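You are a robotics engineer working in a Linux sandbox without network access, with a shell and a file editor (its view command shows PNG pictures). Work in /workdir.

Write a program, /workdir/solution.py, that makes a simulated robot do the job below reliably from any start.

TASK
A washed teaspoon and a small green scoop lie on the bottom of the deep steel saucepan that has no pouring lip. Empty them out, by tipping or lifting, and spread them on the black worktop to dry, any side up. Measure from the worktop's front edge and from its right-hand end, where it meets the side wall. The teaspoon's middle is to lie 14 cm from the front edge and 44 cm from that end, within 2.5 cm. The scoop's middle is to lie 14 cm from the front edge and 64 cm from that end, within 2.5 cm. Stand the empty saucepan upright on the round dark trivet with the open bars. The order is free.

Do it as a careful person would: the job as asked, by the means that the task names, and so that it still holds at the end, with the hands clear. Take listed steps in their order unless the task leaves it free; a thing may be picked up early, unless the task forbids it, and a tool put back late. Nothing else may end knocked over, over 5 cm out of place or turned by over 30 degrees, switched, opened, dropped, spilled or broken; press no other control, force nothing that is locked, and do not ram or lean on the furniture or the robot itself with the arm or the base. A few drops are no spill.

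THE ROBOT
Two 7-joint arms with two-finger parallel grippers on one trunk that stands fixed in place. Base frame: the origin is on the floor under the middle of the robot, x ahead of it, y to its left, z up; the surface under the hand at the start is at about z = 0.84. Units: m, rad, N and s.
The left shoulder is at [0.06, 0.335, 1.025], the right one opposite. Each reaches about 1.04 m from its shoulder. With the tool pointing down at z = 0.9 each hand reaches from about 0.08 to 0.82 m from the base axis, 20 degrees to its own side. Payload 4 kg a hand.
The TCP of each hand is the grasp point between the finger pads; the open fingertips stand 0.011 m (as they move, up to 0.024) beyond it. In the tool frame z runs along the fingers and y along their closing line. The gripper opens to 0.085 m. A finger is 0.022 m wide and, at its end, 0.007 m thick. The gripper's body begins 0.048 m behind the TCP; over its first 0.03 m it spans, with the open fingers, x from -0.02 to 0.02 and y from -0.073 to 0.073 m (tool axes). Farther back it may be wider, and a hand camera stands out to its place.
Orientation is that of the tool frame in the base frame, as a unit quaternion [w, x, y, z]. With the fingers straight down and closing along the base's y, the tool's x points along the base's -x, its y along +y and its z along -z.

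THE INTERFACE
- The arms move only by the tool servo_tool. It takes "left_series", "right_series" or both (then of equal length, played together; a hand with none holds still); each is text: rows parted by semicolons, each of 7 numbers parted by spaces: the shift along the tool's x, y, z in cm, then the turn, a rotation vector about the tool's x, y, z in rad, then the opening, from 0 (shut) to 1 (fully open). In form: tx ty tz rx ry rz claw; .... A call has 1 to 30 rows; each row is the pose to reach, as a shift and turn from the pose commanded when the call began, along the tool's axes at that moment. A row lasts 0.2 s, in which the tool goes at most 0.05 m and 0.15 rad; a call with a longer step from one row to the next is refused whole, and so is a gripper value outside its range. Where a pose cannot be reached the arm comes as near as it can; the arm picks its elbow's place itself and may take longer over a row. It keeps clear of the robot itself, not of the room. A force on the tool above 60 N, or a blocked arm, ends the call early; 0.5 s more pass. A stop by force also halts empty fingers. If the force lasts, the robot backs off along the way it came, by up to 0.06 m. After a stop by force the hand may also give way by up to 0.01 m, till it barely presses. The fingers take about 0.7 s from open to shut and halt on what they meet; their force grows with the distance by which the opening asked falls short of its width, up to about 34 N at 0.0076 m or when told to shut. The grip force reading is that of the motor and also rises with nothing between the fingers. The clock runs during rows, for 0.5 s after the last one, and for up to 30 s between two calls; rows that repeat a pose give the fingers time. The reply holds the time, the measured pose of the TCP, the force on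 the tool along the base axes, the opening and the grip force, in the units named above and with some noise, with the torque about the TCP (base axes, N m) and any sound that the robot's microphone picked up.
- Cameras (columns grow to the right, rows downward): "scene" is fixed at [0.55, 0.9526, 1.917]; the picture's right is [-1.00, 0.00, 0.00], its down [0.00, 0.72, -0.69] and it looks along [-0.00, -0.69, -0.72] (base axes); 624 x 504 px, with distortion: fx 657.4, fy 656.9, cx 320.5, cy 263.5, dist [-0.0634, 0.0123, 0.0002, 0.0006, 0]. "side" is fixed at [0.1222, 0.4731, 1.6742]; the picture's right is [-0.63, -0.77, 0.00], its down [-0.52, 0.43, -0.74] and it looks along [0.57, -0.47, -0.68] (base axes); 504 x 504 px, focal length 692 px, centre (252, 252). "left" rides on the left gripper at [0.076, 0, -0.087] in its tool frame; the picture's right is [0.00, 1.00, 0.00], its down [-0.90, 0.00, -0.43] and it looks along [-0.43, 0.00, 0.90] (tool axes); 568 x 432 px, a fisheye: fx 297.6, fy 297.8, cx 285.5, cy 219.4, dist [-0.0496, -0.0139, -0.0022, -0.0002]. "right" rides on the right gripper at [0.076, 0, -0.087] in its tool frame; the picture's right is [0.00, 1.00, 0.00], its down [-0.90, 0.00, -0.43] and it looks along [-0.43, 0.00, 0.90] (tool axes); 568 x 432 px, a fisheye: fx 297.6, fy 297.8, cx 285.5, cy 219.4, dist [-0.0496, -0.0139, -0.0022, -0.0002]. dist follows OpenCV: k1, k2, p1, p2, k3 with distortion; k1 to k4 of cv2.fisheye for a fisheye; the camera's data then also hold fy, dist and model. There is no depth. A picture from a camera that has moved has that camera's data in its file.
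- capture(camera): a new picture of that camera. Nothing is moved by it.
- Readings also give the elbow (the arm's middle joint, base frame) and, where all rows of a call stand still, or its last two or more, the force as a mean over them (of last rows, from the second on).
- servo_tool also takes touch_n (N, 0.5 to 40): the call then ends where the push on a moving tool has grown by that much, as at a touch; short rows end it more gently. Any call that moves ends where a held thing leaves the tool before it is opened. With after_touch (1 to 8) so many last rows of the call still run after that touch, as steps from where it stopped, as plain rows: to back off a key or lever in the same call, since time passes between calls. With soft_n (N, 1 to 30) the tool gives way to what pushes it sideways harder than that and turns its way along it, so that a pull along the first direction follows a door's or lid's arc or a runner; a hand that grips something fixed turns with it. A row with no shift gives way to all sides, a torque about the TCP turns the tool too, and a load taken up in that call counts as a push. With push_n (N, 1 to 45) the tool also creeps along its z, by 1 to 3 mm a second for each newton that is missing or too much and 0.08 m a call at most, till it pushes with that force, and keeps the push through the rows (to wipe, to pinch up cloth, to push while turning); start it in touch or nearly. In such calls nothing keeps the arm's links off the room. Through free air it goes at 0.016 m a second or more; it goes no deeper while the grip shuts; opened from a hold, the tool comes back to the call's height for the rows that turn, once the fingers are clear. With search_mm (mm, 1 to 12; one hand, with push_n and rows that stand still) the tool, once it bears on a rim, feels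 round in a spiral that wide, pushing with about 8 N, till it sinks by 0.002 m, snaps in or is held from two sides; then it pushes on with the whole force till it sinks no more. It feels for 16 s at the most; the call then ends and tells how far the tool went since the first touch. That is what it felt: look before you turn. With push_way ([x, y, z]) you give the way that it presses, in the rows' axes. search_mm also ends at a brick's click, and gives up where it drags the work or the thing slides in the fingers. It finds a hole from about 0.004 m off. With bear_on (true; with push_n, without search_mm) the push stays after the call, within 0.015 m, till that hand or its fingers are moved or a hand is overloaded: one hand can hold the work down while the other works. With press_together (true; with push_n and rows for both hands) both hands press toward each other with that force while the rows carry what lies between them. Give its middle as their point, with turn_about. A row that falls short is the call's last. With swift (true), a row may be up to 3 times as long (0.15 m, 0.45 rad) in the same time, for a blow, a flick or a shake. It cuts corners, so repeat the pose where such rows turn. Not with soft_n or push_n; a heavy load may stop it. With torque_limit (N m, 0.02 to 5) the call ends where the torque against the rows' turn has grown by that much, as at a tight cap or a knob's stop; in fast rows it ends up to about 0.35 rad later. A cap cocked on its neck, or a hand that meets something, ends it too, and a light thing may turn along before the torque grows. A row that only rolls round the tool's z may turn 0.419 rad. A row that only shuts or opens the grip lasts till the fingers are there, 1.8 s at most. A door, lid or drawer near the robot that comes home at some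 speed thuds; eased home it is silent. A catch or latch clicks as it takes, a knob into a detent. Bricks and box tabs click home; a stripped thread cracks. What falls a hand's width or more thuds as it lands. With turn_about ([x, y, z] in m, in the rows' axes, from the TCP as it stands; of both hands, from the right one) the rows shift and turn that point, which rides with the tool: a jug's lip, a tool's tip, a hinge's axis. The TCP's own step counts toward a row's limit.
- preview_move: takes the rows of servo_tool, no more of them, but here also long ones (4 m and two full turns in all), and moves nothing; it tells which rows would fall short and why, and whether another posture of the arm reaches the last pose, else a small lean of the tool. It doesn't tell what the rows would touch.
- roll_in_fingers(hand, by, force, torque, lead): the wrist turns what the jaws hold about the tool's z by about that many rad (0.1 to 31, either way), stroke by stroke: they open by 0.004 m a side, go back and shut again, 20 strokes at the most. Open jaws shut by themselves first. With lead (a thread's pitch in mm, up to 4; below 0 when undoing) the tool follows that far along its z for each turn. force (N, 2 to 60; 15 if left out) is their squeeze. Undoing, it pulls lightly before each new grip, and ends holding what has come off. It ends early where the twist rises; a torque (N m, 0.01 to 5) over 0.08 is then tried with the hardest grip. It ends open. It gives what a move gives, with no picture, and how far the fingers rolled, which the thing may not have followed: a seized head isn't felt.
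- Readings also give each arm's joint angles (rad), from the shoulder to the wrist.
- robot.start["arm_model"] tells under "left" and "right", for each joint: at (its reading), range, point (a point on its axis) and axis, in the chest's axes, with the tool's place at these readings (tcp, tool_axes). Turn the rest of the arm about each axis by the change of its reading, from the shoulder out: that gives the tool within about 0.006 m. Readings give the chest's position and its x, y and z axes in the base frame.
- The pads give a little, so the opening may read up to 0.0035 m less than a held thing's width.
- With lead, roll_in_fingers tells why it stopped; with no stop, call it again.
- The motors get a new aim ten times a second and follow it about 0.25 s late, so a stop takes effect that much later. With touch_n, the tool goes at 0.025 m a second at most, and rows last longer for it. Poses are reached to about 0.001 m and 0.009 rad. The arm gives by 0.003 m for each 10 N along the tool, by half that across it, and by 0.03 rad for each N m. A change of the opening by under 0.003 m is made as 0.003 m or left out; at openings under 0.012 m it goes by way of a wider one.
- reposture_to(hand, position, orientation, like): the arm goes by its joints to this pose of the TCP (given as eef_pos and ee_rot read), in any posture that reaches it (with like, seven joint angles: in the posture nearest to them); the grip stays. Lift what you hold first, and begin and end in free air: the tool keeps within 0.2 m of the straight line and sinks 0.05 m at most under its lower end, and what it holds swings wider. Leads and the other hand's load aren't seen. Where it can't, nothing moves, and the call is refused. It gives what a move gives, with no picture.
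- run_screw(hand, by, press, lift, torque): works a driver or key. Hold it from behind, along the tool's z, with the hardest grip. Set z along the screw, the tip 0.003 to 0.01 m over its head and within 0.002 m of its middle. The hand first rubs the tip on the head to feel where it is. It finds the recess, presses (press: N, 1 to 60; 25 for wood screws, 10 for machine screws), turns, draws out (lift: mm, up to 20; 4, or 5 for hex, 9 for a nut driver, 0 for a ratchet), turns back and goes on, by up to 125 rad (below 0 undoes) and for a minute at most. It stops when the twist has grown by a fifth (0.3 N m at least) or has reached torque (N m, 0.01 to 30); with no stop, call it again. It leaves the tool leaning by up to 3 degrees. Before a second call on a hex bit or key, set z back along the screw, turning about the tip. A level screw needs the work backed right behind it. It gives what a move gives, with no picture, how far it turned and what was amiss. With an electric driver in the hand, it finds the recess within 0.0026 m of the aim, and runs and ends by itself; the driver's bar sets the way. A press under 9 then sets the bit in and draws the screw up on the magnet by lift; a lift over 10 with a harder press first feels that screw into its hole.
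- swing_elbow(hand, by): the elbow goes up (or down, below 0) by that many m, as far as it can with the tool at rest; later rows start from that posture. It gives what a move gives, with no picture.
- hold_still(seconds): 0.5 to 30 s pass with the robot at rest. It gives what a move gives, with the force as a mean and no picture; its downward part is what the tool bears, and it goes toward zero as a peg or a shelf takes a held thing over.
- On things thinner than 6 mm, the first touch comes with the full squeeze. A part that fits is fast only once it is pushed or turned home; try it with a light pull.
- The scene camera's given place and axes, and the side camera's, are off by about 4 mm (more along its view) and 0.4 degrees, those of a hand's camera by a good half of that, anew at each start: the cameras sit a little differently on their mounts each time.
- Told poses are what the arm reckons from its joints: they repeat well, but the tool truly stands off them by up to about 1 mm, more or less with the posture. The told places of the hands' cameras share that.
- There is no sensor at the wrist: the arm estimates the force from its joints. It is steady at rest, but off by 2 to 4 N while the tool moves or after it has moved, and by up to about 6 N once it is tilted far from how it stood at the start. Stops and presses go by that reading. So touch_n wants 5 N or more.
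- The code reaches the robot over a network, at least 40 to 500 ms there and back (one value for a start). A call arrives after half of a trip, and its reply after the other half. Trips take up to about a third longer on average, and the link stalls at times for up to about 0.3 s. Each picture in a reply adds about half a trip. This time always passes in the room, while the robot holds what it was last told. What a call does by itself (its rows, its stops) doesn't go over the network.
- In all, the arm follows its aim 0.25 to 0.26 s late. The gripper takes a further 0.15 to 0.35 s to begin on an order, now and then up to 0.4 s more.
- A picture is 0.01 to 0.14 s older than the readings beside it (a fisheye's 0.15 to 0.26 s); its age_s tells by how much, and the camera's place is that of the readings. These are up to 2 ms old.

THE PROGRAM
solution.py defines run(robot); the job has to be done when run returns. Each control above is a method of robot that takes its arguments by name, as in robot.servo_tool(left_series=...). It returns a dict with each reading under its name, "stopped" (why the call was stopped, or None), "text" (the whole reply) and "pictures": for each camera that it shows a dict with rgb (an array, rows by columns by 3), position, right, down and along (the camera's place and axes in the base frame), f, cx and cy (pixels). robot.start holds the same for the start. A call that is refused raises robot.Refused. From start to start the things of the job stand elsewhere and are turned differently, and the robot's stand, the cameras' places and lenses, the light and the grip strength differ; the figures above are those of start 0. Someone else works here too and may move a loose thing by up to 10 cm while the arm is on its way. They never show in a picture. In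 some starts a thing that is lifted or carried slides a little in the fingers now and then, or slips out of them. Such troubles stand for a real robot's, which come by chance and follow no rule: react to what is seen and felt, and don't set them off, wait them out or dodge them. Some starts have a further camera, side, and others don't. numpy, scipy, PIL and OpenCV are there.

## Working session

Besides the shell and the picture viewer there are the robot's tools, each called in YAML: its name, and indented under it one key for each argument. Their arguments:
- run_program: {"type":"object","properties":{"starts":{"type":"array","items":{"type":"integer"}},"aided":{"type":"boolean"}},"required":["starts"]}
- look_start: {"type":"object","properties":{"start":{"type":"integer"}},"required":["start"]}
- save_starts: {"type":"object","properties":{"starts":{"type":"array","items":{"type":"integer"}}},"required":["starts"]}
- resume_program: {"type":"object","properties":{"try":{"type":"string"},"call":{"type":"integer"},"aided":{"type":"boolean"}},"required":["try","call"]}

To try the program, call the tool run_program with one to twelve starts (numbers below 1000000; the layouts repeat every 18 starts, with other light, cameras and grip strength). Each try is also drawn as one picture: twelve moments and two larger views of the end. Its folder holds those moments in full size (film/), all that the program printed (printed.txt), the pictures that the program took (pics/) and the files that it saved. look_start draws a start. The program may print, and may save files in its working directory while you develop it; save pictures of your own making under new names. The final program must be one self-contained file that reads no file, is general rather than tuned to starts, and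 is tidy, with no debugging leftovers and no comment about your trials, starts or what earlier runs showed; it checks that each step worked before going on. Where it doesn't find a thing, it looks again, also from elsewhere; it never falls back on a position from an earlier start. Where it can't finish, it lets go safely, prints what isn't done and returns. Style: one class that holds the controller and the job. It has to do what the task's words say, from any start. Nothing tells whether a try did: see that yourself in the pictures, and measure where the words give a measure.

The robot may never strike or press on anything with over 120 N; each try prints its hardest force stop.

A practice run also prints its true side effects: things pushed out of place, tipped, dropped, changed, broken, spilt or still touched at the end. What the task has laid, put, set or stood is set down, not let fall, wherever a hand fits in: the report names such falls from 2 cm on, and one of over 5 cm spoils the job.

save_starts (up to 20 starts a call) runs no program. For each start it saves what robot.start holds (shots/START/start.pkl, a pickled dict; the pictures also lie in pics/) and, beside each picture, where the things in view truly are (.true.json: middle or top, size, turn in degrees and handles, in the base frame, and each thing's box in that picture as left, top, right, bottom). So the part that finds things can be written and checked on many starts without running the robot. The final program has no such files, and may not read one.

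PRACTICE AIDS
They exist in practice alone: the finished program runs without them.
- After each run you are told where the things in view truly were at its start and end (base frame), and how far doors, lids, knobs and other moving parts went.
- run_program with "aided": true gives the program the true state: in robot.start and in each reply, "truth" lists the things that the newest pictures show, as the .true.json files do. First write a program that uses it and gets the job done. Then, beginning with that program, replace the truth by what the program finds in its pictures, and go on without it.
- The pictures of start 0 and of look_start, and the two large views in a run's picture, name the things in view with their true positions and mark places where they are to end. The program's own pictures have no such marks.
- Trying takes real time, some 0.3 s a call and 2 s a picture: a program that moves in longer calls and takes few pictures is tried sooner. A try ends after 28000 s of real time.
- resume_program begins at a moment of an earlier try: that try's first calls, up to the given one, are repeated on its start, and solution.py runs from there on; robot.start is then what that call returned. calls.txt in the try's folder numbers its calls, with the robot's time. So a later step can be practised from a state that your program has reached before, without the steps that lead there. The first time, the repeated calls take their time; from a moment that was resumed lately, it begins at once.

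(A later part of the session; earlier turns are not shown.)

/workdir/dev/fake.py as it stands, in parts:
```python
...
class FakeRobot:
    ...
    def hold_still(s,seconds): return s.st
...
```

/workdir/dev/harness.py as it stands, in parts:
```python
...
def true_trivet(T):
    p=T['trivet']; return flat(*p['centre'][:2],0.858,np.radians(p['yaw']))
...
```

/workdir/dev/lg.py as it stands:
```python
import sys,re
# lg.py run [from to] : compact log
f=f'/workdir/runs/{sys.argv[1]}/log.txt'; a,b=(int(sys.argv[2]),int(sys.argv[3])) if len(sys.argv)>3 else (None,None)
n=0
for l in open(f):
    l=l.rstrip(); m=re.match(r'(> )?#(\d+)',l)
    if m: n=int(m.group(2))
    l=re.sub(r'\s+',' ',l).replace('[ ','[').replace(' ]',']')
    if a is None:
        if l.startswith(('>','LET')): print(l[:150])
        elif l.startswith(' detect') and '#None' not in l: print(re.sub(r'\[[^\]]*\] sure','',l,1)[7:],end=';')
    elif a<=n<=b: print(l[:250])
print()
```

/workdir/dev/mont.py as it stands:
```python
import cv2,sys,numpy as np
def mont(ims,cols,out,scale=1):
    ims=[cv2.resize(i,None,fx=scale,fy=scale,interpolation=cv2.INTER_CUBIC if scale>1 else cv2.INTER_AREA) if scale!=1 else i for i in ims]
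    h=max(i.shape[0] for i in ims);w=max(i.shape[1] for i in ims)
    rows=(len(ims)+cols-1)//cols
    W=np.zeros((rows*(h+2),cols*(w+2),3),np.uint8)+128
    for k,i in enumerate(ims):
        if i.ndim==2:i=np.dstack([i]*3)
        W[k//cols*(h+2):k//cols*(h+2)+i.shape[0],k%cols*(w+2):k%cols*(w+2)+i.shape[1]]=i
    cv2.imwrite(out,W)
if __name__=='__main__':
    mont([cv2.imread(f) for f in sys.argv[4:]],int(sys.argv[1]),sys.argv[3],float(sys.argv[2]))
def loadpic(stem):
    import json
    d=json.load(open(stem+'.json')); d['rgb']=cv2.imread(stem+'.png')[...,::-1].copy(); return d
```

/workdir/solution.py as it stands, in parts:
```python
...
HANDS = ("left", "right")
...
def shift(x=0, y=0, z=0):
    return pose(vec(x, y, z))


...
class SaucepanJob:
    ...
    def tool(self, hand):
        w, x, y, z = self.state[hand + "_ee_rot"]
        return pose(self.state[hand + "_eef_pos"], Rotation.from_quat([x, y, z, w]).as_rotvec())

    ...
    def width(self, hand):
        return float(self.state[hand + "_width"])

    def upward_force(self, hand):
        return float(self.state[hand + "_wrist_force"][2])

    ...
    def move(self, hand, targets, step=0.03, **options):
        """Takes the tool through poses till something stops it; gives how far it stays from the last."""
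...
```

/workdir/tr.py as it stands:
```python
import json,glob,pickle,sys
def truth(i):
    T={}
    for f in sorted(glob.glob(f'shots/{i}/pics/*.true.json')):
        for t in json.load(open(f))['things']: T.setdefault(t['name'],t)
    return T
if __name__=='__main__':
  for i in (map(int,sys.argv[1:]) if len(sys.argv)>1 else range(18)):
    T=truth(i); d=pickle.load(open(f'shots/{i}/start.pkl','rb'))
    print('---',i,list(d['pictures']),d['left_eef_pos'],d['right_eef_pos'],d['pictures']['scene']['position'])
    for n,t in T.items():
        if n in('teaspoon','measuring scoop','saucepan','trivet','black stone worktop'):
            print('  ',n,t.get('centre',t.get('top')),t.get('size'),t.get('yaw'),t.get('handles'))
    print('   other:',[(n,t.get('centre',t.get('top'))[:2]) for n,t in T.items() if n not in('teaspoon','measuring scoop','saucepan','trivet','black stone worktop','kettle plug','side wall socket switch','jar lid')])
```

View /workdir/runs/012_start1/film.png

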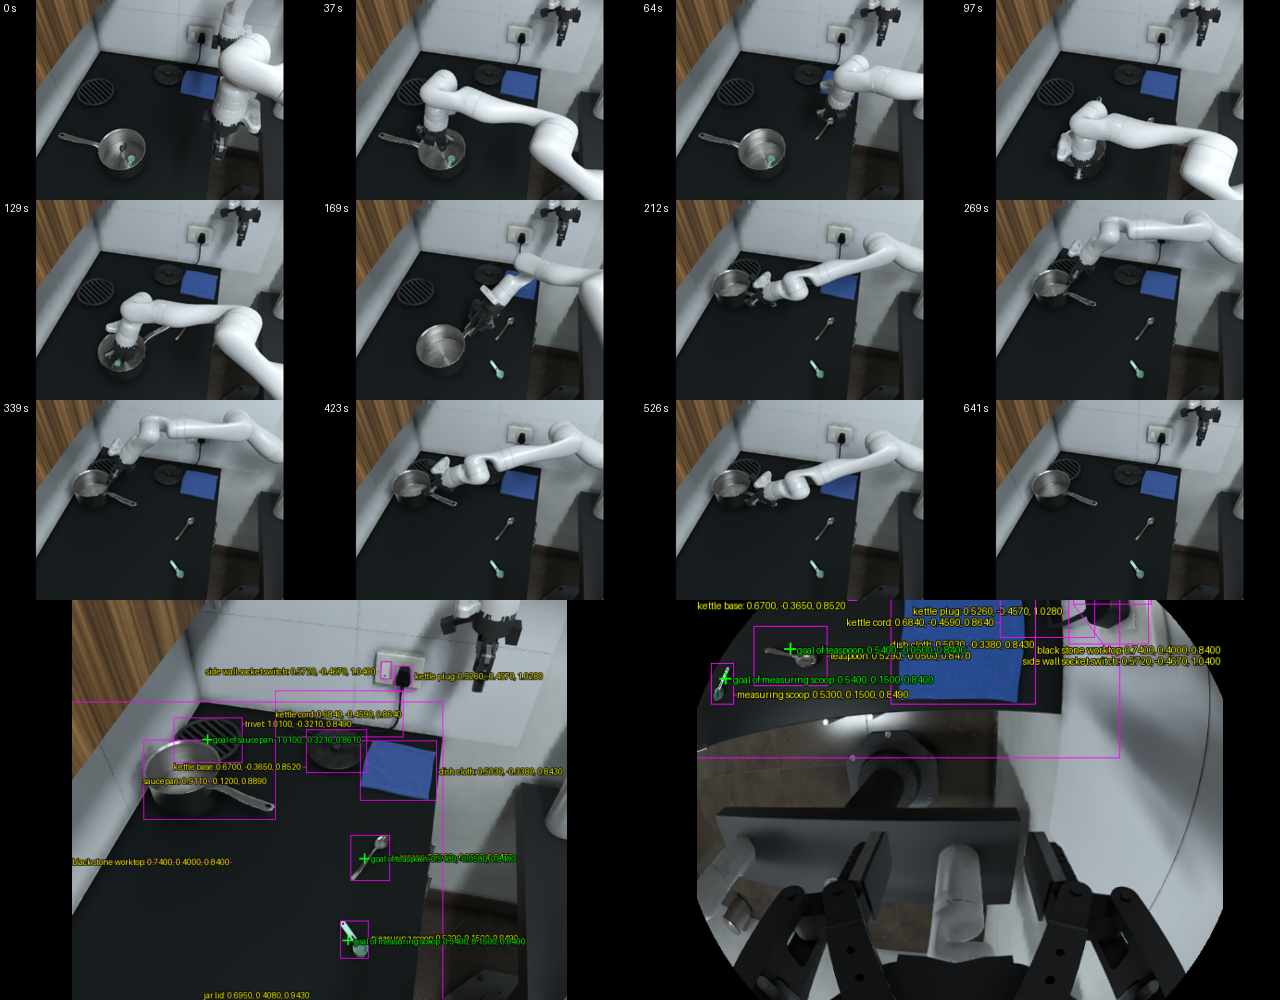

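```bash
cd /workdir; sed -i "s/,l,1)\[7:\]/,l,count=1)[7:]/" dev/lg.py; python3 dev/lg.py 012_start1 26 42 | cut -c1-190; python3 dev/lg.py 012_start1 60 92 | cut -c1-200; sed -n '/^ *9[0-9]\b/p;/^ *10[0-9]\b/p' runs/012_start1/calls.txt | head -20 | cut -c1-150; ls runs/012_start1/pics | grep png | head -30 | tr '\n' ' '
```

```text
#26 snap left look/find eye[0.74 0.154 1.136] pan[0.823 0.15 0.889]y0.0t0 trivet[0.991 -0.166 0.849]y-34.0t0 teaspoon[0.529 -0.05 0.847]y-115.0t0 scoop[0.71 0.176 0.854]y-90.0t0
 detect pan #26 [0.741 0.151 0.833] sure True err [1. 1. -7. -0.]
 detect scoop #26 [0.71 0.177 0.838] sure True err [1. -0. -7. 0.]
> #26 turn/l at-170 tilt12 by-133 to[0.741 0.151]
#27 t80.8 repos l p[0.657 0.137 0.967] F[-1.9 -0.3 1.3] M[0.11 -0.14 0.12] w0.0852 q[0.4 0.96 0.03 0.58 0.15 1.7 -2.12]
#28 t82.3 servo l p[0.657 0.137 0.967] F[-1.9 -0.1 1.3] M[0.07 -0.14 0.13] w0.0355 q[0.4 0.96 0.03 0.58 0.15 1.7 -2.11]
#29 snap left check_pan/turn_pan eye[0.648 0.192 1.069] pan[0.823 0.15 0.889]y0.0t0 trivet[0.991 -0.166 0.849]y-34.0t0 teaspoon[0.529 -0.05 0.847]y-115.0t0 scoop[0.71 0.176 0.854]y-90.0t0
#30 t86.7 servo l 8 p[0.658 0.137 0.898] F[-1.7 -0.8 -0.5] M[0.14 -0.12 0.26] w0.0355 q[0.41 0.99 0.04 0.76 0.14 1.51 -2.15]
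#31 snap left turn_pan/turn_pan eye[0.648 0.192 1.] pan[0.823 0.15 0.889]y0.0t0 trivet[0.991 -0.166 0.849]y-34.0t0 teaspoon[0.529 -0.05 0.847]y-115.0t0 scoop[0.71 0.176 0.854]y-90.0t0
#32 t88.5 servo l p[0.659 0.136 0.9] F[-1.2 0.9 2.2] M[-0.27 -0.58 0.11] w0.0041 q[0.42 0.97 0.04 0.79 0.15 1.48 -2.16]
#33 t90.6 servo l p[0.656 0.139 0.924] F[0.5 0.3 -5.3] M[-0.2 0.79 -0.05] w0.0043 q[0.4 1. 0.04 0.66 0.13 1.62 -2.12]
#34 t97.3 servo l p[0.725 0.235 0.928] F[-1.6 -0.1 -5.7] M[0.42 -0.05 0.02] w0.0043 q[0.03 0.84 -0.34 1.02 0.39 1.13 -0.58]
#35 t101.8 servo l p[0.788 0.221 0.928] F[-0.1 0.4 -6.] M[0.5 -0.26 0.05] w0.0043 q[-0.01 1.08 -0.54 0.54 0.4 1.38 0.33]
#36 t105.1 servo l 7 p[0.786 0.221 0.904] F[0.3 1.4 -1.9] M[-0.04 0.11 0.04] w0.0041 q[-0.02 1.11 -0.54 0.56 0.39 1.36 0.34]
#37 t106.0 servo l p[0.785 0.223 0.902] F[1.4 1. 1.2] M[-0.18 0.3 -0.06] w0.0041 q[-0.03 1.12 -0.54 0.56 0.38 1.36 0.35]
#38 t108.5 servo l p[0.785 0.223 0.902] F[-1.1 0.8 0.5] M[-0.19 -0.1 0.03] w0.036 q[-0.03 1.13 -0.55 0.53 0.37 1.38 0.36]
#39 t110.2 servo l p[0.784 0.219 0.972] F[-2.6 -2.4 0.3] M[0.31 -0.17 0.01] w0.036 q[0.02 1.03 -0.5 0.49 0.4 1.44 0.32]
#40 t113.3 repos l p[0.697 0.176 1.035] F[-0.2 0.9 0.3] M[-0.14 -0.05 -0.03] w0.036 q[0.19 0.67 -0. 0.96 -0.09 1.25 0.35]
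#41 t115.2 servo l p[0.697 0.176 1.035] F[-0.4 1.6 -1.5] M[-0.25 -0.04 -0.11] w0.0852 q[0.19 0.67 -0. 0.96 -0.09 1.25 0.35]
#42 snap left look/find eye[0.74 0.151 1.141] pan[0.681 0.096 0.889]y-134.0t0 trivet[0.991 -0.166 0.849]y-34.0t0 teaspoon[0.529 -0.05 0.847]y-115.0t0 scoop[0.778 0.159 0.854]y136.0t0
 detect pan #42 [0.74 0.158 0.833] sure True err [-2. -1. -7. 0.]
 detect scoop #42 [0.781 0.162 0.838] sure True err [0. 4. -7. -1.]
> #42 fetch scoop/l tilt19 ln-18 o46 w28 gap13

#60 snap left look/find eye[0.74 0.157 1.134] pan[0.681 0.096 0.889]y-134.0t0 trivet[0.991 -0.166 0.849]y-34.0t0 teaspoon[0.529 -0.05 0.847]y-115.0t0 scoop[0.53 0.15 0.849]y135.0t0
 detect pan #60 [0.739 0.158 0.834] sure True err [-2. -1. -6. 0.]
> #60 carry/l by-72
#61 t158.2 repos l p[0.645 0.06 0.99] F[-0.9 -0.9 -0.3] M[0.18 0.01 0.07] w0.0852 q[0.83 0.85 0.05 1.09 0.87 1.35 -1.87]
#62 t159.7 servo l p[0.645 0.06 0.99] F[-1.1 -1. -0.4] M[0.19 -0.02 0.07] w0.0653 q[0.83 0.85 0.05 1.09 0.87 1.35 -1.87]
#63 snap left check_pan/carry_pan eye[0.633 0.046 1.105] pan[0.681 0.096 0.889]y-134.0t0 trivet[0.991 -0.166 0.849]y-34.0t0 teaspoon[0.529 -0.05 0.847]y-115.0t0 scoop[0.53 0.15 0.849]y135.0t0
#64 t164.1 servo l 8 p[0.646 0.059 0.921] F[-1.3 -1.9 2.8] M[0.15 0.41 0.29] w0.0653 q[0.82 0.93 0.04 1.16 0.89 1.26 -1.99]
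#65 snap left check_pan/carry_pan eye[0.633 0.047 1.036] pan[0.68 0.096 0.889]y-134.0t1 trivet[0.991 -0.166 0.849]y-34.0t0 teaspoon[0.529 -0.05 0.847]y-115.0t0 scoop[0.53 0.15 0.849]y135.0t0
#66 t166.2 servo l p[0.646 0.06 0.921] F[0.3 -0.2 -0.9] M[0.39 0.23 0.31] w0.0199 q[0.82 0.93 0.04 1.15 0.89 1.26 -1.99]
#67 t168.5 servo l p[0.646 0.061 0.967] F[-1.4 -1.8 -3.1] M[-0.42 0.66 0.05] w0.0199 q[0.83 0.87 0.04 1.12 0.88 1.31 -1.92]
#68 t173.2 servo l p[0.744 -0.035 0.969] F[-1.6 -2.1 -6.9] M[0.11 0.44 -0.02] w0.0197 q[0.68 0.84 -0.07 1.18 1.07 0.76 -1.51]
#69 snap left carry_pan/carry_pan eye[0.726 -0.037 1.084] pan[0.788 -0.03 0.915]y-173.0t7 trivet[0.991 -0.166 0.849]y-34.0t0 teaspoon[0.529 -0.05 0.847]y-115.0t0 scoop[0.53 0.15 0.849]y135.0t0
#70 t177.3 servo l p[0.87 -0.102 0.971] F[-2.8 3.1 -2.7] M[0. -0.15 0.27] w0.0204 q[0.35 1.13 -0.58 0.68 0.9 0.59 -0.47]
#71 snap left carry_pan/carry_pan eye[0.851 -0.095 1.085] pan[0.912 -0.113 0.914]y159.0t12 trivet[1.01 -0.304 0.849]y-33.0t0 teaspoon[0.529 -0.05 0.847]y-115.0t0 scoop[0.53 0.15 0.849]y135.0t0
#72 t181.5 servo l 7 p[0.868 -0.104 0.943] F[1.6 1.1 -3.8] M[0.07 -0.07 0.08] w0.0204 q[0.35 1.15 -0.55 0.7 0.9 0.55 -0.5] stopped in row 15 (left hand): the force on the tool changed by as muc
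#73 t182.4 servo l p[0.868 -0.104 0.942] F[-1.2 2. -3.2] M[0.19 -0.23 0.26] w0.0204 q[0.35 1.15 -0.55 0.7 0.9 0.55 -0.5]
#74 t183.3 servo l p[0.868 -0.104 0.942] F[-1.6 2.8 0.1] M[0.15 -0.17 0.2] w0.0204 q[0.35 1.15 -0.55 0.71 0.9 0.54 -0.51]
#75 t184.2 servo l p[0.868 -0.104 0.942] F[-2.7 3.2 1.9] M[0.13 -0.18 0.24] w0.0204 q[0.35 1.15 -0.55 0.71 0.9 0.53 -0.51]
#76 t185.1 servo l p[0.868 -0.104 0.942] F[-3.8 3.7 4.5] M[0.09 -0.08 0.21] w0.0204 q[0.35 1.15 -0.54 0.72 0.9 0.53 -0.52]
#77 t187.6 servo l p[0.868 -0.104 0.942] F[-0.1 0. -0.4] M[0.01 -0.05 -0.08] w0.0655 q[0.36 1.14 -0.5 0.75 0.92 0.5 -0.57]
#78 snap left carry_pan/carry_pan eye[0.848 -0.096 1.057] pan[0.912 -0.12 0.889]y160.0t0 trivet[1.01 -0.321 0.849]y-33.0t0 teaspoon[0.529 -0.05 0.847]y-115.0t0 scoop[0.53 0.15 0.849]y135.0t0
#79 t189.9 servo l p[0.872 -0.105 1.002] F[0.1 0.8 -0.4] M[0.02 -0.16 -0.21] w0.0655 q[0.38 1.18 -0.67 0.42 0.78 0.81 -0.24]
LET GO the left hand stopped short (out of reach)
#80 t191.1 hold_ r p[0.369 -0.336 1.15] F[-0.5 0. -0.5] M[0.1 -0.06 0.02] w0.0852 q[0.03 -0.01 0.05 1.54 -0. 1.62 0.02]
#81 t192.3 hold_ r p[0.369 -0.336 1.15] F[-0.6 0. -0.5] M[0.1 -0.08 0.] w0.0852 q[0.03 -0.01 0.05 1.54 -0. 1.62 0.02]
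#82 t196.9 repos l p[0.327 0.49 1.15] F[-0.3 -0.6 -0.4] M[0.09 -0.01 0.12] w0.0655 q[-0.52 -0.01 0.02 1.54 0. 1.61 0.02]
#83 t200.5 repos r p[0.877 -0.162 1.025] F[-0.8 -1.3 -1.6] M[0.18 -0.42 0.01] w0.0852 q[0.26 0.96 0.02 0.57 0.15 1.01 -0.3]
#84 snap right look/find eye[0.887 -0.161 1.139] pan[0.912 -0.12 0.889]y160.0t0 trivet[1.01 -0.321 0.849]y-33.0t0 teaspoon[0.529 -0.05 0.847]y-115.0t0 scoop[0.53 0.15 0.849]y135.0t0
 detect pan #84 [0.993 -0.147 0.835] sure True err [-2. -3. -5. -1.]
> #84 carry/r by0
#85 t204.6 repos r p[0.867 -0.099 0.991] F[-1. 0.1 0.] M[0.01 -0.21 -0.1] w0.0852 q[0.51 1.01 0.05 0.75 0.77 0.9 -1.21]
#86 t205.9 servo r p[0.867 -0.099 0.991] F[-0.7 0.2 0.1] M[0. -0.18 -0.13] w0.0653 q[0.51 1.01 0.05 0.75 0.77 0.9 -1.21]
#87 snap right check_pan/carry_pan eye[0.849 -0.092 1.105] pan[0.912 -0.12 0.889]y160.0t0 trivet[1.01 -0.321 0.849]y-33.0t0 teaspoon[0.529 -0.05 0.847]y-115.0t0 scoop[0.53 0.15 0.849]y135.0t0
#88 t210.2 servo r 8 p[0.867 -0.098 0.922] F[0.8 0.3 0.6] M[0.04 0.01 -0.29] w0.0653 q[0.52 1.07 0.08 0.84 0.83 0.78 -1.34]
#89 snap right check_pan/carry_pan eye[0.85 -0.092 1.035] pan[0.912 -0.12 0.889]y160.0t0 trivet[1.01 -0.321 0.849]y-33.0t0 teaspoon[0.529 -0.05 0.847]y-115.0t0 scoop[0.53 0.15 0.849]y135.0t0
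LET GO the pan is no longer where it was
#90 t211.8 hold_ r p[0.867 -0.098 0.921] F[0.8 0.5 1.] M[0.03 0.04 -0.32] w0.0653 q[0.52 1.07 0.08 0.84 0.83 0.79 -1.34]
#91 t213.0 hold_ r p[0.867 -0.098 0.921] F[0.8 0.4 1.1] M[0.06 0.05 -0.3] w0.0653 q[0.52 1.07 0.08 0.84 0.83 0.79 -1.34]
#92 t216.5 servo r 20 p[0.866 -0.098 0.99] F[0.9 -0.9 -1.7] M[0.08 -0.15 -0.16] w0.0653 q[0.51 1.01 0.04 0.76 0.78 0.9 -1.22]

90 211.8 s hold_still
91 213.0 s hold_still
92 216.5 s servo_tool
93 220.0 s reposture_to
94 221.3 s servo_tool
95 221.6 s capture
96 225.4 s reposture_to
97 226.7 s servo_tool
98 226.9 s capture
99 230.8 s servo_tool
100 231.0 s capture
101 232.4 s hold_still
102 233.6 s hold_still
103 237.1 s servo_tool
104 240.0 s reposture_to
105 242.6 s reposture_to
106 245.1 s reposture_to
107 246.7 s servo_tool
108 246.9 s capture
109 253.2 s reposture_to
000_left.png 000_right.png 000_scene.png 000_side.png 004_right.png 007_right.png 009_right.png 015_left.png 032_left.png 035_left.png 039_left.png 042_left.png 056_left.png 060_left.png 076_left.png 078_left.png 082_left.png 084_left.png 089_left.png 091_left.png 100_left.png 107_right.png 110_right.png 112_right.png 119_right.png 123_right.png 125_right.png 134_right.png 138_right.png 140_right.png 
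```

```bash
cd /workdir; for s in 2 10 13 16; do echo "== $s"; python3 dev/lg.py 012_start$s; n=$(grep -o "^> #[0-9]* carry" runs/012_start$s/log.txt | tail -1 | grep -o "[0-9]*"); python3 dev/lg.py 012_start$s $((n+3)) $((n+22)) | grep -E "servo|carry_pan" | sed -E 's/ q\[[^]]*\]//; s/ trivet\[.*//; s/eye\[[^]]*\]//; s/stopped in row.*/STOP/' | head -16; done
```

```text
== 2
 trivet #5  True err [4. -2. 0. -0.]; pan #7  True err [-3. 1. -8. 0.]; teaspoon #7  True err [3. 2. -8. 0.]; scoop #7  True err [3. 3. -8. -0.];> #7 fetch teaspoon/l tilt13 ln-12 o25 w7 gap12
 teaspoon #11  True err [2. -5. -8. 0.];LET GO the fingers missed the teaspoon
 pan #23  True err [4. 1. -6. -1.]; teaspoon #23  True err [-4. -6. -3. 6.]; scoop #23  True err [1. -3. -6. -0.];> #23 fetch teaspoon/l tilt19 ln-18 o25 w7 gap13
 teaspoon #26  True err [1. -6. -3. 0.];LET GO the fingers missed the teaspoon
 pan #38  True err [4. 1. -6. -0.]; teaspoon #38  True err [0. -4. -3. 3.]; scoop #38  True err [1. -3. -6. -1.];> #38 fetch teaspoon/l tilt13 ln-6 o47 w5 gap10
 teaspoon #41  True err [1. -6. -3. 3.];LET GO the left hand stopped short (stopped in row 23 (left hand): the force on the tool changed by as much as was asked; the commanded pose now lies 
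 pan #48  True err [4. 1. -6. -0.]; teaspoon #48  True err [3. -4. -3. 3.]; scoop #48  True err [4. -2. -6. 1.];> #48 fetch teaspoon/l tilt13 ln-6 o47 w5 gap7
 teaspoon #51  True err [-1. -6. -3. 3.]; teaspoon #64  True err [-1. -5. 0. -3.]; pan #66  True err [4. 2. -6. -1.]; scoop #66  True err [5. -1. -6. -0.];> #66 turn/l at-110 tilt12 by-133 to[0.704 0.101]
 pan #83  True err [-4. 1. -6. -0.]; scoop #83  True err [-0. 5. -6. -1.];> #83 fetch scoop/l tilt18 ln-18 o46 w28 gap10
 scoop #86  True err [-2. 6. -6. -0.]; scoop #99  True err [-0. 4. 0. 0.]; pan #101  True err [-4. 0. -5. 0.];> #101 carry/r by-40
 pan #122  True err [-2. -1. -7. 1.]; teaspoon #124  True err [3. -1. 0. -3.]; scoop #126  True err [-2. -2. 0. 1.];
#104 t266.2 servo r p[0.611 0.01 0.991] F[2.1 -0.1 1.3] M[0.05 0.39 0.54] w0.0652
#105 snap right check_pan/carry_pan  pan[0.644 0.045 0.889]y-135.0t0
#106 t270.4 servo r 8 p[0.61 0.011 0.921] F[0.6 -1.2 4.2] M[-0.27 0.56 0.46] w0.0652
#107 snap right check_pan/carry_pan  pan[0.644 0.045 0.889]y-135.0t0
#108 t272.9 servo r p[0.61 0.011 0.92] F[1.1 1.8 3.4] M[-0.38 0.65 0.5] w0.02
#109 t275.6 servo r p[0.611 0.009 0.967] F[1.9 -0.4 -4.9] M[-0.29 0.81 0.55] w0.02
#110 t280.9 servo r p[0.737 -0.15 0.966] F[3. -0.4 -4.8] M[-0.44 1.12 0.59] w0.02
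#111 snap right carry_pan/carry_pan  pan[0.782 -0.132 0.935]y-157.0t1
#112 t286.2 servo r p[0.857 -0.272 0.97] F[2.7 0.2 -4.4] M[-0.38 1.43 0.03] w0.02
#113 snap right carry_pan/carry_pan  pan[0.904 -0.268 0.938]y-174.0t1
#114 t291.0 servo r 7 p[0.855 -0.272 0.941] F[2.7 -1.2 -4.4] M[-0.09 1.08 0.29] w0.02
#115 t292.0 servo r p[0.854 -0.272 0.938] F[2.5 0.1 -4.] M[-0.13 1.26 0.11] w0.02
#116 t294.4 servo r p[0.855 -0.272 0.939] F[2.3 0.2 3.2] M[-0.27 0.7 0.12] w0.0652
#117 snap right carry_pan/carry_pan  pan[0.902 -0.267 0.907]y-174.0t1
#118 t296.9 servo r p[0.854 -0.272 1.014] F[2.6 -1.1 1.1] M[-0.08 0.69 0.23] w0.0652
#119 snap right carry_pan/carry_pan  pan[0.902 -0.267 0.907]y-174.0t0
== 10
 trivet #5  True err [-1. 2. 0. 178.]; pan #8  True err [-1. 0. -3. -1.]; teaspoon #8  True err [-3. 2. -3. 3.]; scoop #8  True err [0. 2. -3. -0.];> #8 fetch teaspoon/l tilt6 ln-6 o25 w7 gap13
 teaspoon #11  True err [1. -0. -3. 0.]; teaspoon #24  True err [1. 3. 0. 3.]; pan #26  True err [-1. 1. -3. -0.]; scoop #26  True err [1. 1. -3. -1.];> #26 fetch scoop/l tilt12 ln12 o58 w28 gap8
 scoop #29  True err [3. 3. -3. -0.]; scoop #42  True err [-0. -0. 0. -1.]; pan #44  True err [-1. 0. -3. -1.];> #44 turn/l at-170 tilt12 by-147 to[0.689 0.15]
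 pan #60  True err [-0. -1. -2. 0.];> #60 carry/l by-48
 pan #85  True err [-0. -1. -1. 1.]; teaspoon #87  True err [0. -2. 0. -3.]; scoop #89  True err [-0. 0. 0. -2.];
#64 t180.0 servo l p[0.576 0.084 0.993] F[-2. 0.9 1.1] M[-0.26 -0.07 -0.16] w0.0648
#65 snap left check_pan/carry_pan  pan[0.62 0.111 0.889]y-149.0t0
#66 t184.9 servo l 8 p[0.576 0.085 0.924] F[-0.5 0.2 1.6] M[-0.18 -0.01 0.07] w0.0648
#67 snap left check_pan/carry_pan  pan[0.62 0.111 0.889]y-149.0t0
#68 t187.5 servo l p[0.576 0.085 0.924] F[-0.9 0. 1.7] M[-0.23 0.02 0.17] w0.02
#69 t190.2 servo l p[0.576 0.084 0.968] F[-1.6 -1.1 -5.6] M[-0.31 0.41 -0.02] w0.02
#70 t195.5 servo l p[0.702 -0.045 0.969] F[-1.3 0.8 -4.4] M[-0.34 0.74 -0.26] w0.02
#71 snap left carry_pan/carry_pan  pan[0.753 -0.041 0.933]y-175.0t0
#72 t200.2 servo l p[0.821 -0.145 0.959] F[-1.7 -1.1 -6.] M[0.18 0.34 0.23] w0.02
#73 snap left carry_pan/carry_pan  pan[0.87 -0.159 0.909]y163.0t1
#74 t204.6 servo l 7 p[0.823 -0.146 0.943] F[0.9 -0.6 -5.3] M[-0.07 0.06 0.25] w0.02
#75 t205.7 servo l p[0.824 -0.147 0.943] F[0.1 1.3 -4.6] M[0.01 0.65 -0.04] w0.02
#76 t207.0 servo l p[0.824 -0.146 0.943] F[-0.9 0.9 -3.5] M[-0.05 0.06 -0.05] w0.02
#77 t209.1 servo l p[0.824 -0.146 0.942] F[0.7 -0.3 -4.2] M[0.16 0.66 0.05] w0.02
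#78 t210.2 servo l p[0.823 -0.146 0.942] F[0.5 -0.9 -0.4] M[0.2 0.39 0.01] w0.02
#79 t213.7 servo l p[0.821 -0.146 0.94] F[-0.2 0.7 1.7] M[-0.05 0.02 0.05] w0.0648
== 13
 trivet #7  True err [-0. -3. 0. -179.]; pan #11  True err [0. 2. -9. -0.]; teaspoon #11  True err [5. -3. -9. 0.]; scoop #11  True err [2. 1. -9. 0.];> #11 fetch teaspoon/r tilt8 ln6 o25 w7 gap11
 teaspoon #14  True err [-1. 1. -9. 3.]; teaspoon #27  True err [3. 2. 4. 0.]; pan #29  True err [-0. 2. -8. -0.]; scoop #29  True err [2. 1. -8. 0.];> #29 fetch scoop/l tilt19 ln18 o46 w28 gap13
 scoop #35  True err [4. 6. -8. -0.]; scoop #48  True err [-1. 3. 0. -0.]; pan #50  True err [-1. -2. -5. -0.];> #50 turn/l at170 tilt0 by-133 to[0.589 0.098]
 pan #66  True err [2. -0. -5. -0.];> #66 carry/l by-48
 pan #89  True err [-1. 1. -5. 0.]; teaspoon #91  True err [0. -2. 4. -3.]; scoop #93  True err [1. -2. 0. -2.];
#70 t175.3 servo l p[0.502 -0.004 0.991] F[-0.8 2.8 0.4] M[-0.26 -0.19 -0.19] w0.0651
#71 snap left check_pan/carry_pan  pan[0.538 0.035 0.889]y-132.0t0
#72 t179.6 servo l 8 p[0.501 -0.005 0.921] F[-0.2 0.3 3.1] M[-0.2 0.35 0.21] w0.0651
#73 snap left check_pan/carry_pan  pan[0.538 0.035 0.889]y-132.0t1
#74 t181.8 servo l p[0.501 -0.005 0.92] F[0.2 -0.1 1.7] M[-0.04 0.24 0.08] w0.0205
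#75 t184.2 servo l p[0.502 -0.005 0.968] F[0.4 1.6 -7.6] M[-0.55 0.21 -0.14] w0.0205
#76 t187.6 servo l p[0.583 -0.066 0.968] F[1.5 0. -4.6] M[-0.34 0.86 0.07] w0.0205
#77 snap left carry_pan/carry_pan  pan[0.631 -0.042 0.936]y-154.0t1
#78 t191.7 servo l p[0.708 -0.13 0.967] F[0.6 -0.3 -5.7] M[0.11 0.82 0.27] w0.0205
#79 snap left carry_pan/carry_pan  pan[0.762 -0.132 0.937]y179.0t1
#80 t196.4 servo l 7 p[0.71 -0.133 0.944] F[0.8 0.8 -5.2] M[-0.03 0.91 -0.03] w0.0205
#81 t197.4 servo l p[0.709 -0.133 0.94] F[0.6 0.6 -6.2] M[-0.08 0.72 -0.02] w0.0205
#82 t198.3 servo l p[0.709 -0.134 0.938] F[0. 0.7 -4.] M[-0.11 0.65 -0.03] w0.0205
#83 t200.2 servo l p[0.709 -0.134 0.938] F[0.8 0.5 1.2] M[-0.1 0.29 0.01] w0.0651
#84 snap left carry_pan/carry_pan  pan[0.763 -0.135 0.907]y180.0t1
#85 t203.3 servo l p[0.708 -0.131 1.012] F[0.7 -0.1 -1.] M[-0.01 -0.04 0.16] w0.0651
== 16
 trivet #9  True err [3. -1. 0. -1.]; pan #13  True err [-2. -0. -7. -1.]; teaspoon #13  True err [-5. 0. -7. -2.]; scoop #13  True err [-0. 3. -7. -2.];> #13 fetch teaspoon/r tilt6 ln-6 o25 w7 gap11
 teaspoon #16  True err [6. 2. -7. -2.]; teaspoon #29  True err [1. -1. 0. -1.]; pan #31  True err [-2. -1. -7. -1.]; scoop #31  True err [-0. 3. -7. -2.];> #31 fetch scoop/r tilt12 ln12 o58 w28 gap8
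 scoop #34  True err [6. 3. -7. -2.];LET GO the fingers missed the scoop
 pan #46  True err [-2. -0. -7. -1.]; scoop #46  True err [0. -1. -7. -0.];> #46 fetch scoop/r tilt27 ln-11 o46 w28 gap11
 scoop #49  True err [2. 0. -7. -0.]; scoop #62  True err [1. 1. 0. -0.]; pan #64  True err [-2. -0. -7. -0.];> #64 turn/r at-50 tilt0 by-147 to[0.699 -0.486]
 pan #81  True err [1. -1. -7. -1.];> #81 carry/r by-32
 pan #101  True err [2. 0. -5. 1.]; teaspoon #103  True err [1. -0. 0. -1.]; scoop #105  True err [1. 1. 0. -0.];
#84 snap right check_pan/carry_pan  pan[0.62 -0.468 0.889]y171.0t0
#85 t208.8 servo r 8 p[0.569 -0.457 0.919] F[-0.8 1.2 2.8] M[-0.13 0.47 -0.11] w0.0653
#86 snap right check_pan/carry_pan  pan[0.619 -0.468 0.889]y171.0t1
#87 t211.3 servo r p[0.568 -0.458 0.92] F[-0.8 -1.9 4.8] M[-0.2 0.72 -0.08] w0.02
#88 t214.7 servo r p[0.569 -0.455 0.967] F[-0.8 0.2 -5.1] M[0.15 0.77 0.22] w0.02
#89 t219.7 servo r p[0.508 -0.629 0.968] F[1.8 0.6 -3.1] M[0.34 1.03 0.05] w0.02
#90 snap right carry_pan/carry_pan  pan[0.552 -0.651 0.93]y153.0t2
#91 t225.0 servo r p[0.465 -0.77 0.97] F[1.4 1.3 -3.8] M[0.37 0.9 -0.07] w0.02
#92 snap right carry_pan/carry_pan  pan[0.502 -0.803 0.932]y138.0t2
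#93 t229.3 servo r 7 p[0.466 -0.771 0.945] F[2.6 -0.4 -0.3] M[0.04 0.16 0.06] w0.02
#94 t230.4 servo r p[0.465 -0.771 0.944] F[2. -0.5 4.1] M[0.09 0.27 0.03] w0.02
#95 t233.5 servo r p[0.465 -0.771 0.944] F[0.8 -0.4 2.9] M[-0.02 0.27 0.18] w0.0653
#96 snap right carry_pan/carry_pan  pan[0.504 -0.804 0.907]y138.0t0
#97 t236.8 servo r p[0.467 -0.771 1.008] F[1.7 -0.4 2.2] M[-0.07 0.42 0.01] w0.0653
#98 snap right carry_pan/carry_pan  pan[0.504 -0.804 0.907]y138.0t0
#100 t242.9 servo r p[0.566 -0.747 1.025] F[4.2 1.3 0.6] M[-0.41 0.27 -0.2] w0.0851
```

```bash
cd /workdir; python3 dev/lg.py 012_start10 70 84 | sed -E 's/ teaspoon\[.*//' | cut -c1-220; python3 dev/lg.py 012_start2 12 24 | sed -E 's/ trivet\[[^]]*\][^ ]*//' | cut -c1-200;  python3 dev/lg.py 012_start2 27 33 | sed -E 's/ q\[[^]]*\]//' | cut -c1-200; python3 dev/lg.py 012_start16 34 41 | sed -E 's/ q\[[^]]*\]//; s/ trivet\[[^]]*\][^ ]*//' | cut -c1-200
```

```text
#70 t195.5 servo l p[0.702 -0.045 0.969] F[-1.3 0.8 -4.4] M[-0.34 0.74 -0.26] w0.02 q[0.74 0.78 -0.05 1.32 1.13 0.74 -1.62]
#71 snap left carry_pan/carry_pan eye[0.684 -0.048 1.083] pan[0.753 -0.041 0.933]y-175.0t0 trivet[0.96 -0.186 0.849]y-3.0t0
#72 t200.2 servo l p[0.821 -0.145 0.959] F[-1.7 -1.1 -6.] M[0.18 0.34 0.23] w0.02 q[0.54 1.08 -0.36 0.74 0.97 0.66 -0.87]
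#73 snap left carry_pan/carry_pan eye[0.804 -0.14 1.06] pan[0.87 -0.159 0.909]y163.0t1 trivet[0.96 -0.186 0.849]y-3.0t0
#74 t204.6 servo l 7 p[0.823 -0.146 0.943] F[0.9 -0.6 -5.3] M[-0.07 0.06 0.25] w0.02 q[0.54 1.1 -0.34 0.76 0.98 0.62 -0.9]
#75 t205.7 servo l p[0.824 -0.147 0.943] F[0.1 1.3 -4.6] M[0.01 0.65 -0.04] w0.02 q[0.55 1.1 -0.34 0.75 0.98 0.62 -0.9]
#76 t207.0 servo l p[0.824 -0.146 0.943] F[-0.9 0.9 -3.5] M[-0.05 0.06 -0.05] w0.02 q[0.54 1.1 -0.34 0.75 0.97 0.62 -0.89]
#77 t209.1 servo l p[0.824 -0.146 0.942] F[0.7 -0.3 -4.2] M[0.16 0.66 0.05] w0.02 q[0.54 1.1 -0.34 0.76 0.98 0.61 -0.9]
#78 t210.2 servo l p[0.823 -0.146 0.942] F[0.5 -0.9 -0.4] M[0.2 0.39 0.01] w0.02 q[0.55 1.1 -0.33 0.77 0.98 0.6 -0.92]
#79 t213.7 servo l p[0.821 -0.146 0.94] F[-0.2 0.7 1.7] M[-0.05 0.02 0.05] w0.0648 q[0.55 1.09 -0.32 0.78 0.98 0.6 -0.92]
#80 snap left carry_pan/carry_pan eye[0.804 -0.141 1.056] pan[0.872 -0.162 0.907]y163.0t0 trivet[0.96 -0.186 0.849]y-3.0t0
#81 t216.2 servo l p[0.823 -0.146 1.011] F[0.2 0.1 1.2] M[-0.04 0.17 0.08] w0.0648 q[0.54 1.06 -0.41 0.63 0.89 0.76 -0.74]
#82 snap left carry_pan/carry_pan eye[0.806 -0.141 1.125] pan[0.873 -0.162 0.907]y163.0t0 trivet[0.96 -0.186 0.849]y-3.0t0
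#83 t220.6 repos l p[0.83 -0.114 1.002] F[-0.4 -1.6 0.] M[0. -0.11 0.28] w0.0648 q[0.52 1. -0.01 0.66 0.01 0.68 -0.]
#84 t222.1 servo l p[0.829 -0.114 1.002] F[-0.5 -1.5 0.1] M[0.16 -0.02 0.26] w0.0852 q[0.52 1. -0.01 0.68 0.01 0.67 -0.]

#12 t45.6 servo l 8 p[0.753 0.114 0.873] F[0.8 0.4 1.7] M[0.02 0.24 0.03] w0.0248 q[0.27 0.99 -0.02 0.85 -0.02 1.08 1.29]
#13 t47.4 servo l 6 p[0.753 0.115 0.873] F[1. -0.2 1.2] M[0.15 0.29 -0.01] w0.0248 q[0.27 0.99 -0.02 0.85 -0.02 1.08 1.29] stopped in row 6 (left hand): the force on the tool changed by as much
#14 t48.4 servo l p[0.753 0.114 0.878] F[0.4 -0.5 -0.3] M[0. 0.08 -0.05] w0.0248 q[0.27 0.99 -0.02 0.83 -0.02 1.1 1.28]
#15 t49.3 servo l p[0.753 0.115 0.875] F[1. 0.1 1.3] M[0.02 0.25 0.04] w0.0248 q[0.27 0.99 -0.02 0.83 -0.02 1.09 1.28]
#16 t50.8 servo l p[0.754 0.115 0.878] F[0. 0.3 4.3] M[0.05 0.01 0.07] w0.0 q[0.27 0.98 -0.02 0.84 -0.02 1.08 1.28]
#17 t52.2 servo l p[0.754 0.115 0.876] F[0.1 -0.5 2.7] M[0.11 0.08 0.05] w0.0248 q[0.27 0.99 -0.02 0.85 -0.02 1.08 1.28]
LET GO the fingers missed the teaspoon
#18 t53.5 hold_ r p[0.365 -0.39 1.15] F[2. 0.4 -0.2] M[-0.04 0.45 0.06] w0.0852 q[-0.13 -0.01 0.07 1.54 0. 1.61 0.03]
#19 t58.9 servo l 20 p[0.754 0.115 0.989] F[-0.5 -0.1 0.2] M[-0.09 0.11 -0.07] w0.0248 q[0.27 0.94 -0.03 0.57 -0.02 1.39 1.27]
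#20 t60.1 hold_ r p[0.365 -0.39 1.15] F[2. 0.3 -0.2] M[-0.02 0.45 0.05] w0.0852 q[-0.13 -0.01 0.07 1.54 0. 1.61 0.03]
#21 t64.0 repos l p[0.694 0.126 1.028] F[0.3 -0.6 -0.8] M[0.12 0.1 -0.11] w0.0248 q[0.28 0.7 -0.01 0.93 -0.06 1.24 0.26]
#22 t65.8 servo l p[0.694 0.126 1.028] F[0.2 -0.6 -0.8] M[0.11 0.09 -0.11] w0.0852 q[0.28 0.7 -0.01 0.93 -0.06 1.24 0.26]
#23 snap left look/find eye[0.738 0.101 1.134] pan[0.823 0.1 0.889]y0.0t0 teaspoon[0.774 0.1 0.852]y-92.0t13 scoop[0.71 0.126 0.854]y-90.0t0
 detect pan #23 [0.744 0.101 0.834] sure True err [4. 1. -6. -1.]
 detect teaspoon #23 [0.78 0.095 0.839] sure True err [-4. -6. -3. 6.]
 detect scoop #23 [0.713 0.127 0.839] sure True err [1. -3. -6. -0.]
> #23 fetch teaspoon/l tilt19 ln-18 o25 w7 gap13
#24 t72.6 repos l p[0.772 0.107 0.982] F[0.4 -0.1 0.5] M[0.03 0.13 0.02] w0.0852 q[0.3 0.91 -0.04 0.69 0.05 1.21 1.18]

#27 t81.9 servo l 8 p[0.771 0.107 0.876] F[0.2 -0.3 0.4] M[0.06 0.1 0.14] w0.0248
#28 t84.1 servo l 6 p[0.771 0.107 0.875] F[-0.3 0.7 1.5] M[-0.17 0.15 0.05] w0.0248 stopped in row 7 (left hand): the force on the tool changed by as much
#29 t85.1 servo l p[0.771 0.107 0.879] F[0.3 -0.4 -1.5] M[-0.03 0.05 0.03] w0.0248
#30 t86.0 servo l p[0.771 0.107 0.876] F[1.6 -0.8 -1.3] M[0. 0.22 -0.02] w0.0248
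#31 t87.4 servo l p[0.771 0.107 0.876] F[1.5 -0.9 -1.4] M[0. 0.21 -0.01] w0.0
#32 t88.7 servo l p[0.771 0.107 0.876] F[1.5 -0.8 -1.4] M[-0.01 0.21 -0.02] w0.0248
LET GO the fingers missed the teaspoon
#33 t90.0 hold_ r p[0.365 -0.39 1.15] F[2.5 -0.1 0.2] M[0.05 0.55 -0.15] w0.0852

#34 snap right check_pan/fetch eye[0.609 -0.503 1.063] pan[0.724 -0.511 0.889]y-45.0t0 teaspoon[0.388 -0.447 0.847]y-136.0t0 scoop[0.662 -0.413 0.854]y-135.0t0
 detect scoop #34 [0.664 -0.407 0.838] sure True err [6. 3. -7. -2.]
#35 t90.5 servo r 8 p[0.65 -0.437 0.874] F[0.9 1.8 0.6] M[-0.36 0.11 0.03] w0.0579
#36 t92.8 servo r 6 p[0.65 -0.437 0.871] F[1. 2.1 1.4] M[-0.51 0.23 -0.02] w0.0579 stopped in row 7 (right hand): the force on the tool changed by as muc
#37 t93.8 servo r p[0.649 -0.437 0.875] F[2.9 0.5 -0.4] M[-0.24 0.31 0.05] w0.0579
#38 t94.8 servo r p[0.649 -0.437 0.872] F[3.2 2. -1.6] M[-0.41 0.32 0.02] w0.0579
#39 t96.6 servo r p[0.649 -0.437 0.872] F[2.8 1.7 -1.9] M[-0.36 0.26 0.04] w0.0
#40 t98.5 servo r p[0.649 -0.437 0.872] F[2.7 1.7 -1.8] M[-0.34 0.23 0.03] w0.0579
LET GO the fingers missed the scoop
#41 t99.8 hold_ r p[0.649 -0.437 0.872] F[2.7 1.6 -1.9] M[-0.34 0.23 0.03] w0.0579
```

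```bash
cd /workdir; cat > dev/exp_head.py <<'E'

class Exp(SaucepanJob):
    def __init__(s, robot):
        s.robot = robot; s.state = robot.hold_still(seconds=0.5)
        s.openings = {h: (0.0 if s.state[h + "_grip_force"] > 5 else s.width(h)) for h in HANDS}
    def show(s, h, tag=""):
        st = s.state; np.set_printoptions(precision=3, suppress=True, linewidth=200)
        print(tag, st["clock"], np.array(st[h + "_eef_pos"]), "F", np.array(st[h + "_wrist_force"]).round(1), "M", np.array(st[h + "_moment"]).round(2), "w", st[h + "_width"], "g", st[h + "_grip_force"], np.array(st[h + "_joint angles"]), st["stopped"], [l for l in st["text"].split("\n") if not l.startswith(("left", "right", "chest", "clock"))] or "")
E
cat src/[a-y]_*.py dev/exp_head.py > solution.py; cat >> solution.py <<'E'
def run(robot):
    e = Exp(robot); h = "left"; e.show(h, "start")
    T = e.tool(h); T[:3, 3] = (0.821, -0.145, 0.969)
    for k in range(2):
        e.state = robot.hold_still(seconds=1); e.show(h, "hold")
    e.move(h, T, 0.005); e.show(h, "up")
    for k in range(2):
        e.state = robot.hold_still(seconds=1); e.show(h, "hold")
    e.move(h, shift(z=0.02) @ T, 0.005); e.show(h, "up")
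    for k in range(2):
        e.state = robot.hold_still(seconds=1); e.show(h, "hold")
    e.move(h, shift(-0.03, 0.02, 0.0) @ T, 0.005); e.show(h, "back")
    e.state = robot.hold_still(seconds=1); e.show(h, "hold")
E
sed -n '70,74p' runs/012_start10/calls.txt
```

```text
70 195.5 s servo_tool
71 195.9 s capture
72 200.2 s servo_tool
73 200.6 s capture
74 204.6 s servo_tool
```

resume_program:
  try: "012_start10"
  call: 72
  aided: true

```text
start 10: the program ran to its end; ended at 224 s after 11 calls; force stops 0; side effects: saucepan is still touched; picture: runs/013_start10/film.png
truly, at the start (base frame, m): teaspoon middle [0.71, 0.15, 0.852], turned -90.0 degrees; black stone worktop top [0.69, 0.4, 0.84], turned -90.0 degrees; measuring scoop middle [0.66, 0.176, 0.854], turned -90.0 degrees; saucepan middle [0.773, 0.15, 0.889], turned 0.0 degrees; trivet middle [0.96, -0.186, 0.849], turned -3.0 degrees; kettle plug middle [0.476, -0.457, 1.028], turned 180.0 degrees; dish cloth middle [0.453, -0.338, 0.843], its own corners [[0.369, -0.248, 0.843], [0.363, -0.417, 0.843], [0.532, -0.424, 0.844], [0.537, -0.255, 0.843]], 100% lying open; side wall socket switch middle [0.522, -0.467, 1.04], turned to 0.0 degrees (shut 0.0, open 10.0); jar lid middle [0.645, 0.408, 0.943], turned -90.0 degrees; kettle base middle [0.62, -0.365, 0.852], turned -28.0 degrees; milk powder jar middle [0.645, 0.408, 0.894], turned -90.0 degrees; kettle cord middle [0.634, -0.459, 0.864]
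truly, at the end (base frame, m): teaspoon middle [0.49, -0.044, 0.847], turned -88.0 degrees; black stone worktop top [0.69, 0.4, 0.84], turned -90.0 degrees; measuring scoop middle [0.494, 0.155, 0.849], turned -94.0 degrees; saucepan middle [0.84, -0.141, 0.931], turned 163.0 degrees; trivet middle [0.96, -0.186, 0.849], turned -3.0 degrees; kettle plug middle [0.476, -0.457, 1.028], turned 180.0 degrees; side wall socket switch middle [0.522, -0.467, 1.04], turned to 0.0 degrees (shut 0.0, open 10.0); kettle base middle [0.62, -0.365, 0.852], turned -28.0 degrees; dish cloth middle [0.453, -0.338, 0.843], its own corners [[0.369, -0.248, 0.843], [0.363, -0.417, 0.843], [0.532, -0.424, 0.844], [0.537, -0.255, 0.843]], 100% lying open; kettle cord middle [0.634, -0.459, 0.864]
truly, parts that move: side wall socket switch turns from 0 (shut) to 10 (open) degrees: 0 at the start, 0 to 0 on the way, 0 at the end; top drawer slides from 0 (shut) to 567 (open) mm: 0 at the start, 0 to 0 on the way, 0 at the end; left food cupboard door turns from 0 (shut) to 108 (open) degrees: 0 at the start, 0 to 0 on the way, 0 at the end; second drawer slides from 0 (shut) to 567 (open) mm: 0 at the start, 0 to 0 on the way, 0 at the end
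start 201.6 [ 0.82  -0.144  0.948] F [-0.3 -0.6 -4.7] M [0.12 0.61 0.09] w 0.02 g 33.0 [ 0.538  1.096 -0.367  0.737  0.963  0.663 -0.864] None 
hold 203.6 [ 0.82  -0.144  0.949] F [ 0.5 -0.3 -4.5] M [ 0.09  0.77 -0.05] w 0.02 g 32.8 [ 0.531  1.096 -0.379  0.731  0.955  0.663 -0.845] None 
hold 205.5 [ 0.82  -0.144  0.948] F [ 0.2 -0.9 -4. ] M [0.09 0.58 0.17] w 0.02 g 32.9 [ 0.536  1.1   -0.374  0.731  0.96   0.667 -0.85 ] None 
up 208.0 [ 0.82  -0.144  0.945] F [-1.1  1.2 -3.8] M [-0.19 -0.17  0.04] w 0.02 g 33.0 [ 0.548  1.094 -0.335  0.752  0.965  0.642 -0.888] stopped in row 5 (left hand): the arm was blocked; the commanded pose is now the measured one ['stops so far: 1', 'stopped in row 5 (left hand): the arm was blocked; the commanded pose is now the measured one']
hold 209.9 [ 0.821 -0.143  0.945] F [ 0.1  0.7 -3.7] M [-0.02  0.44  0.04] w 0.02 g 32.8 [ 0.55   1.094 -0.33   0.754  0.969  0.641 -0.894] None ['stops so far: 1']
hold 211.8 [ 0.821 -0.143  0.945] F [-1.4  0.8 -3.5] M [-0.07  0.29  0.09] w 0.02 g 32.6 [ 0.55   1.094 -0.332  0.752  0.967  0.641 -0.892] None ['stops so far: 1']
up 215.0 [ 0.819 -0.146  0.955] F [-1.1  0.6 -3.2] M [0.09 1.02 0.03] w 0.02 g 32.9 [ 0.548  1.114 -0.384  0.648  0.892  0.745 -0.763] stopped in row 9 (left hand): the arm was blocked; the commanded pose is now the measured one ['stops so far: 2', 'stopped in row 9 (left hand): the arm was blocked; the commanded pose is now the measured one']
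hold 216.9 [ 0.819 -0.145  0.954] F [-2.3  1.5 -1. ] M [-0.14 -0.12  0.16] w 0.02 g 32.6 [ 0.546  1.11  -0.375  0.667  0.901  0.728 -0.78 ] None ['stops so far: 2']
hold 218.8 [ 0.818 -0.145  0.957] F [-2.4  2.3 -5.7] M [-0.45 -0.45 -0.04] w 0.02 g 32.8 [ 0.545  1.114 -0.394  0.639  0.883  0.759 -0.747] None ['stops so far: 2']
back 222.3 [ 0.793 -0.125  0.968] F [-0.9 -0.1 -5.8] M [0.14 0.48 0.  ] w 0.02 g 33.7 [ 0.531  0.976 -0.312  0.92   0.944  0.611 -0.927] None ['stops so far: 2']
hold 224.3 [ 0.792 -0.126  0.969] F [-1.  -0.4 -5.6] M [ 0.16  0.5  -0.02] w 0.02 g 32.9 [ 0.532  0.974 -0.311  0.92   0.944  0.613 -0.929] None ['stops so far: 2']
```

```bash
cd /workdir; cat src/[a-y]_*.py dev/exp_head.py > solution.py; cat >> solution.py <<'E'
def run(robot):
    e = Exp(robot); h = "left"; e.show(h, "start")
    def tr():
        r = robot.capture(camera=h); t = [t for t in r["truth"] if t["name"] == "saucepan"][0]
        print("   ", r.get("clock"), t["centre"], t["yaw"], t["tilt"], t["foot_top_z"], e.tool(h)[:3, 3], e.width(h), e.state[h + "_grip_force"], e.upward_force(h))
    T = e.tool(h)
    e.move(h, shift(z=0.047) @ T, 0.006); tr()
    for k in range(4):
        e.state = robot.hold_still(seconds=2); tr()
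    for k in range(1, 7):
        e.move(h, shift(0.015 * k, -0.015 * k, z=0.047) @ T, 0.012); tr()
E
python3 - <<'E'
exec(open('/workdir/dev/harness.py').read())
for i in range(18):
    T=truth(i); p=true_trivet(T)[:2,3]; print(i,p,[round(float(np.linalg.norm(p-(0.06,s*0.335))),3) for s in (1,-1)],end=' | ')
E
```

```text
0 [ 0.91  -0.054] [0.935, 0.895] | 1 [ 0.991 -0.166] [1.057, 0.946] | 2 [ 0.992 -0.262] [1.107, 0.935] | 3 [ 0.856 -0.252] [0.989, 0.8] | 4 [ 0.677 -0.16 ] [0.791, 0.641] | 5 [ 0.887 -0.171] [0.97, 0.843] | 6 [ 0.992 -0.082] [1.021, 0.966] | 7 [ 0.778 -0.16 ] [0.872, 0.739] | 8 [ 0.917 -0.173] [0.996, 0.872] | 9 [ 0.855 -0.224] [0.972, 0.803] | 10 [ 0.96  -0.186] [1.04, 0.912] | 11 [ 0.883 -0.148] [0.954, 0.844] | 12 [ 0.923 -0.164] [0.997, 0.88] | 13 [ 0.844 -0.135] [0.914, 0.809] | 14 [ 0.95  -0.211] [1.044, 0.899] | 15 [ 0.672 -0.129] [0.768, 0.646] | 16 [ 0.567 -0.863] [1.301, 0.732] | 17 [ 0.909 -0.187] [0.997, 0.862] | 
```

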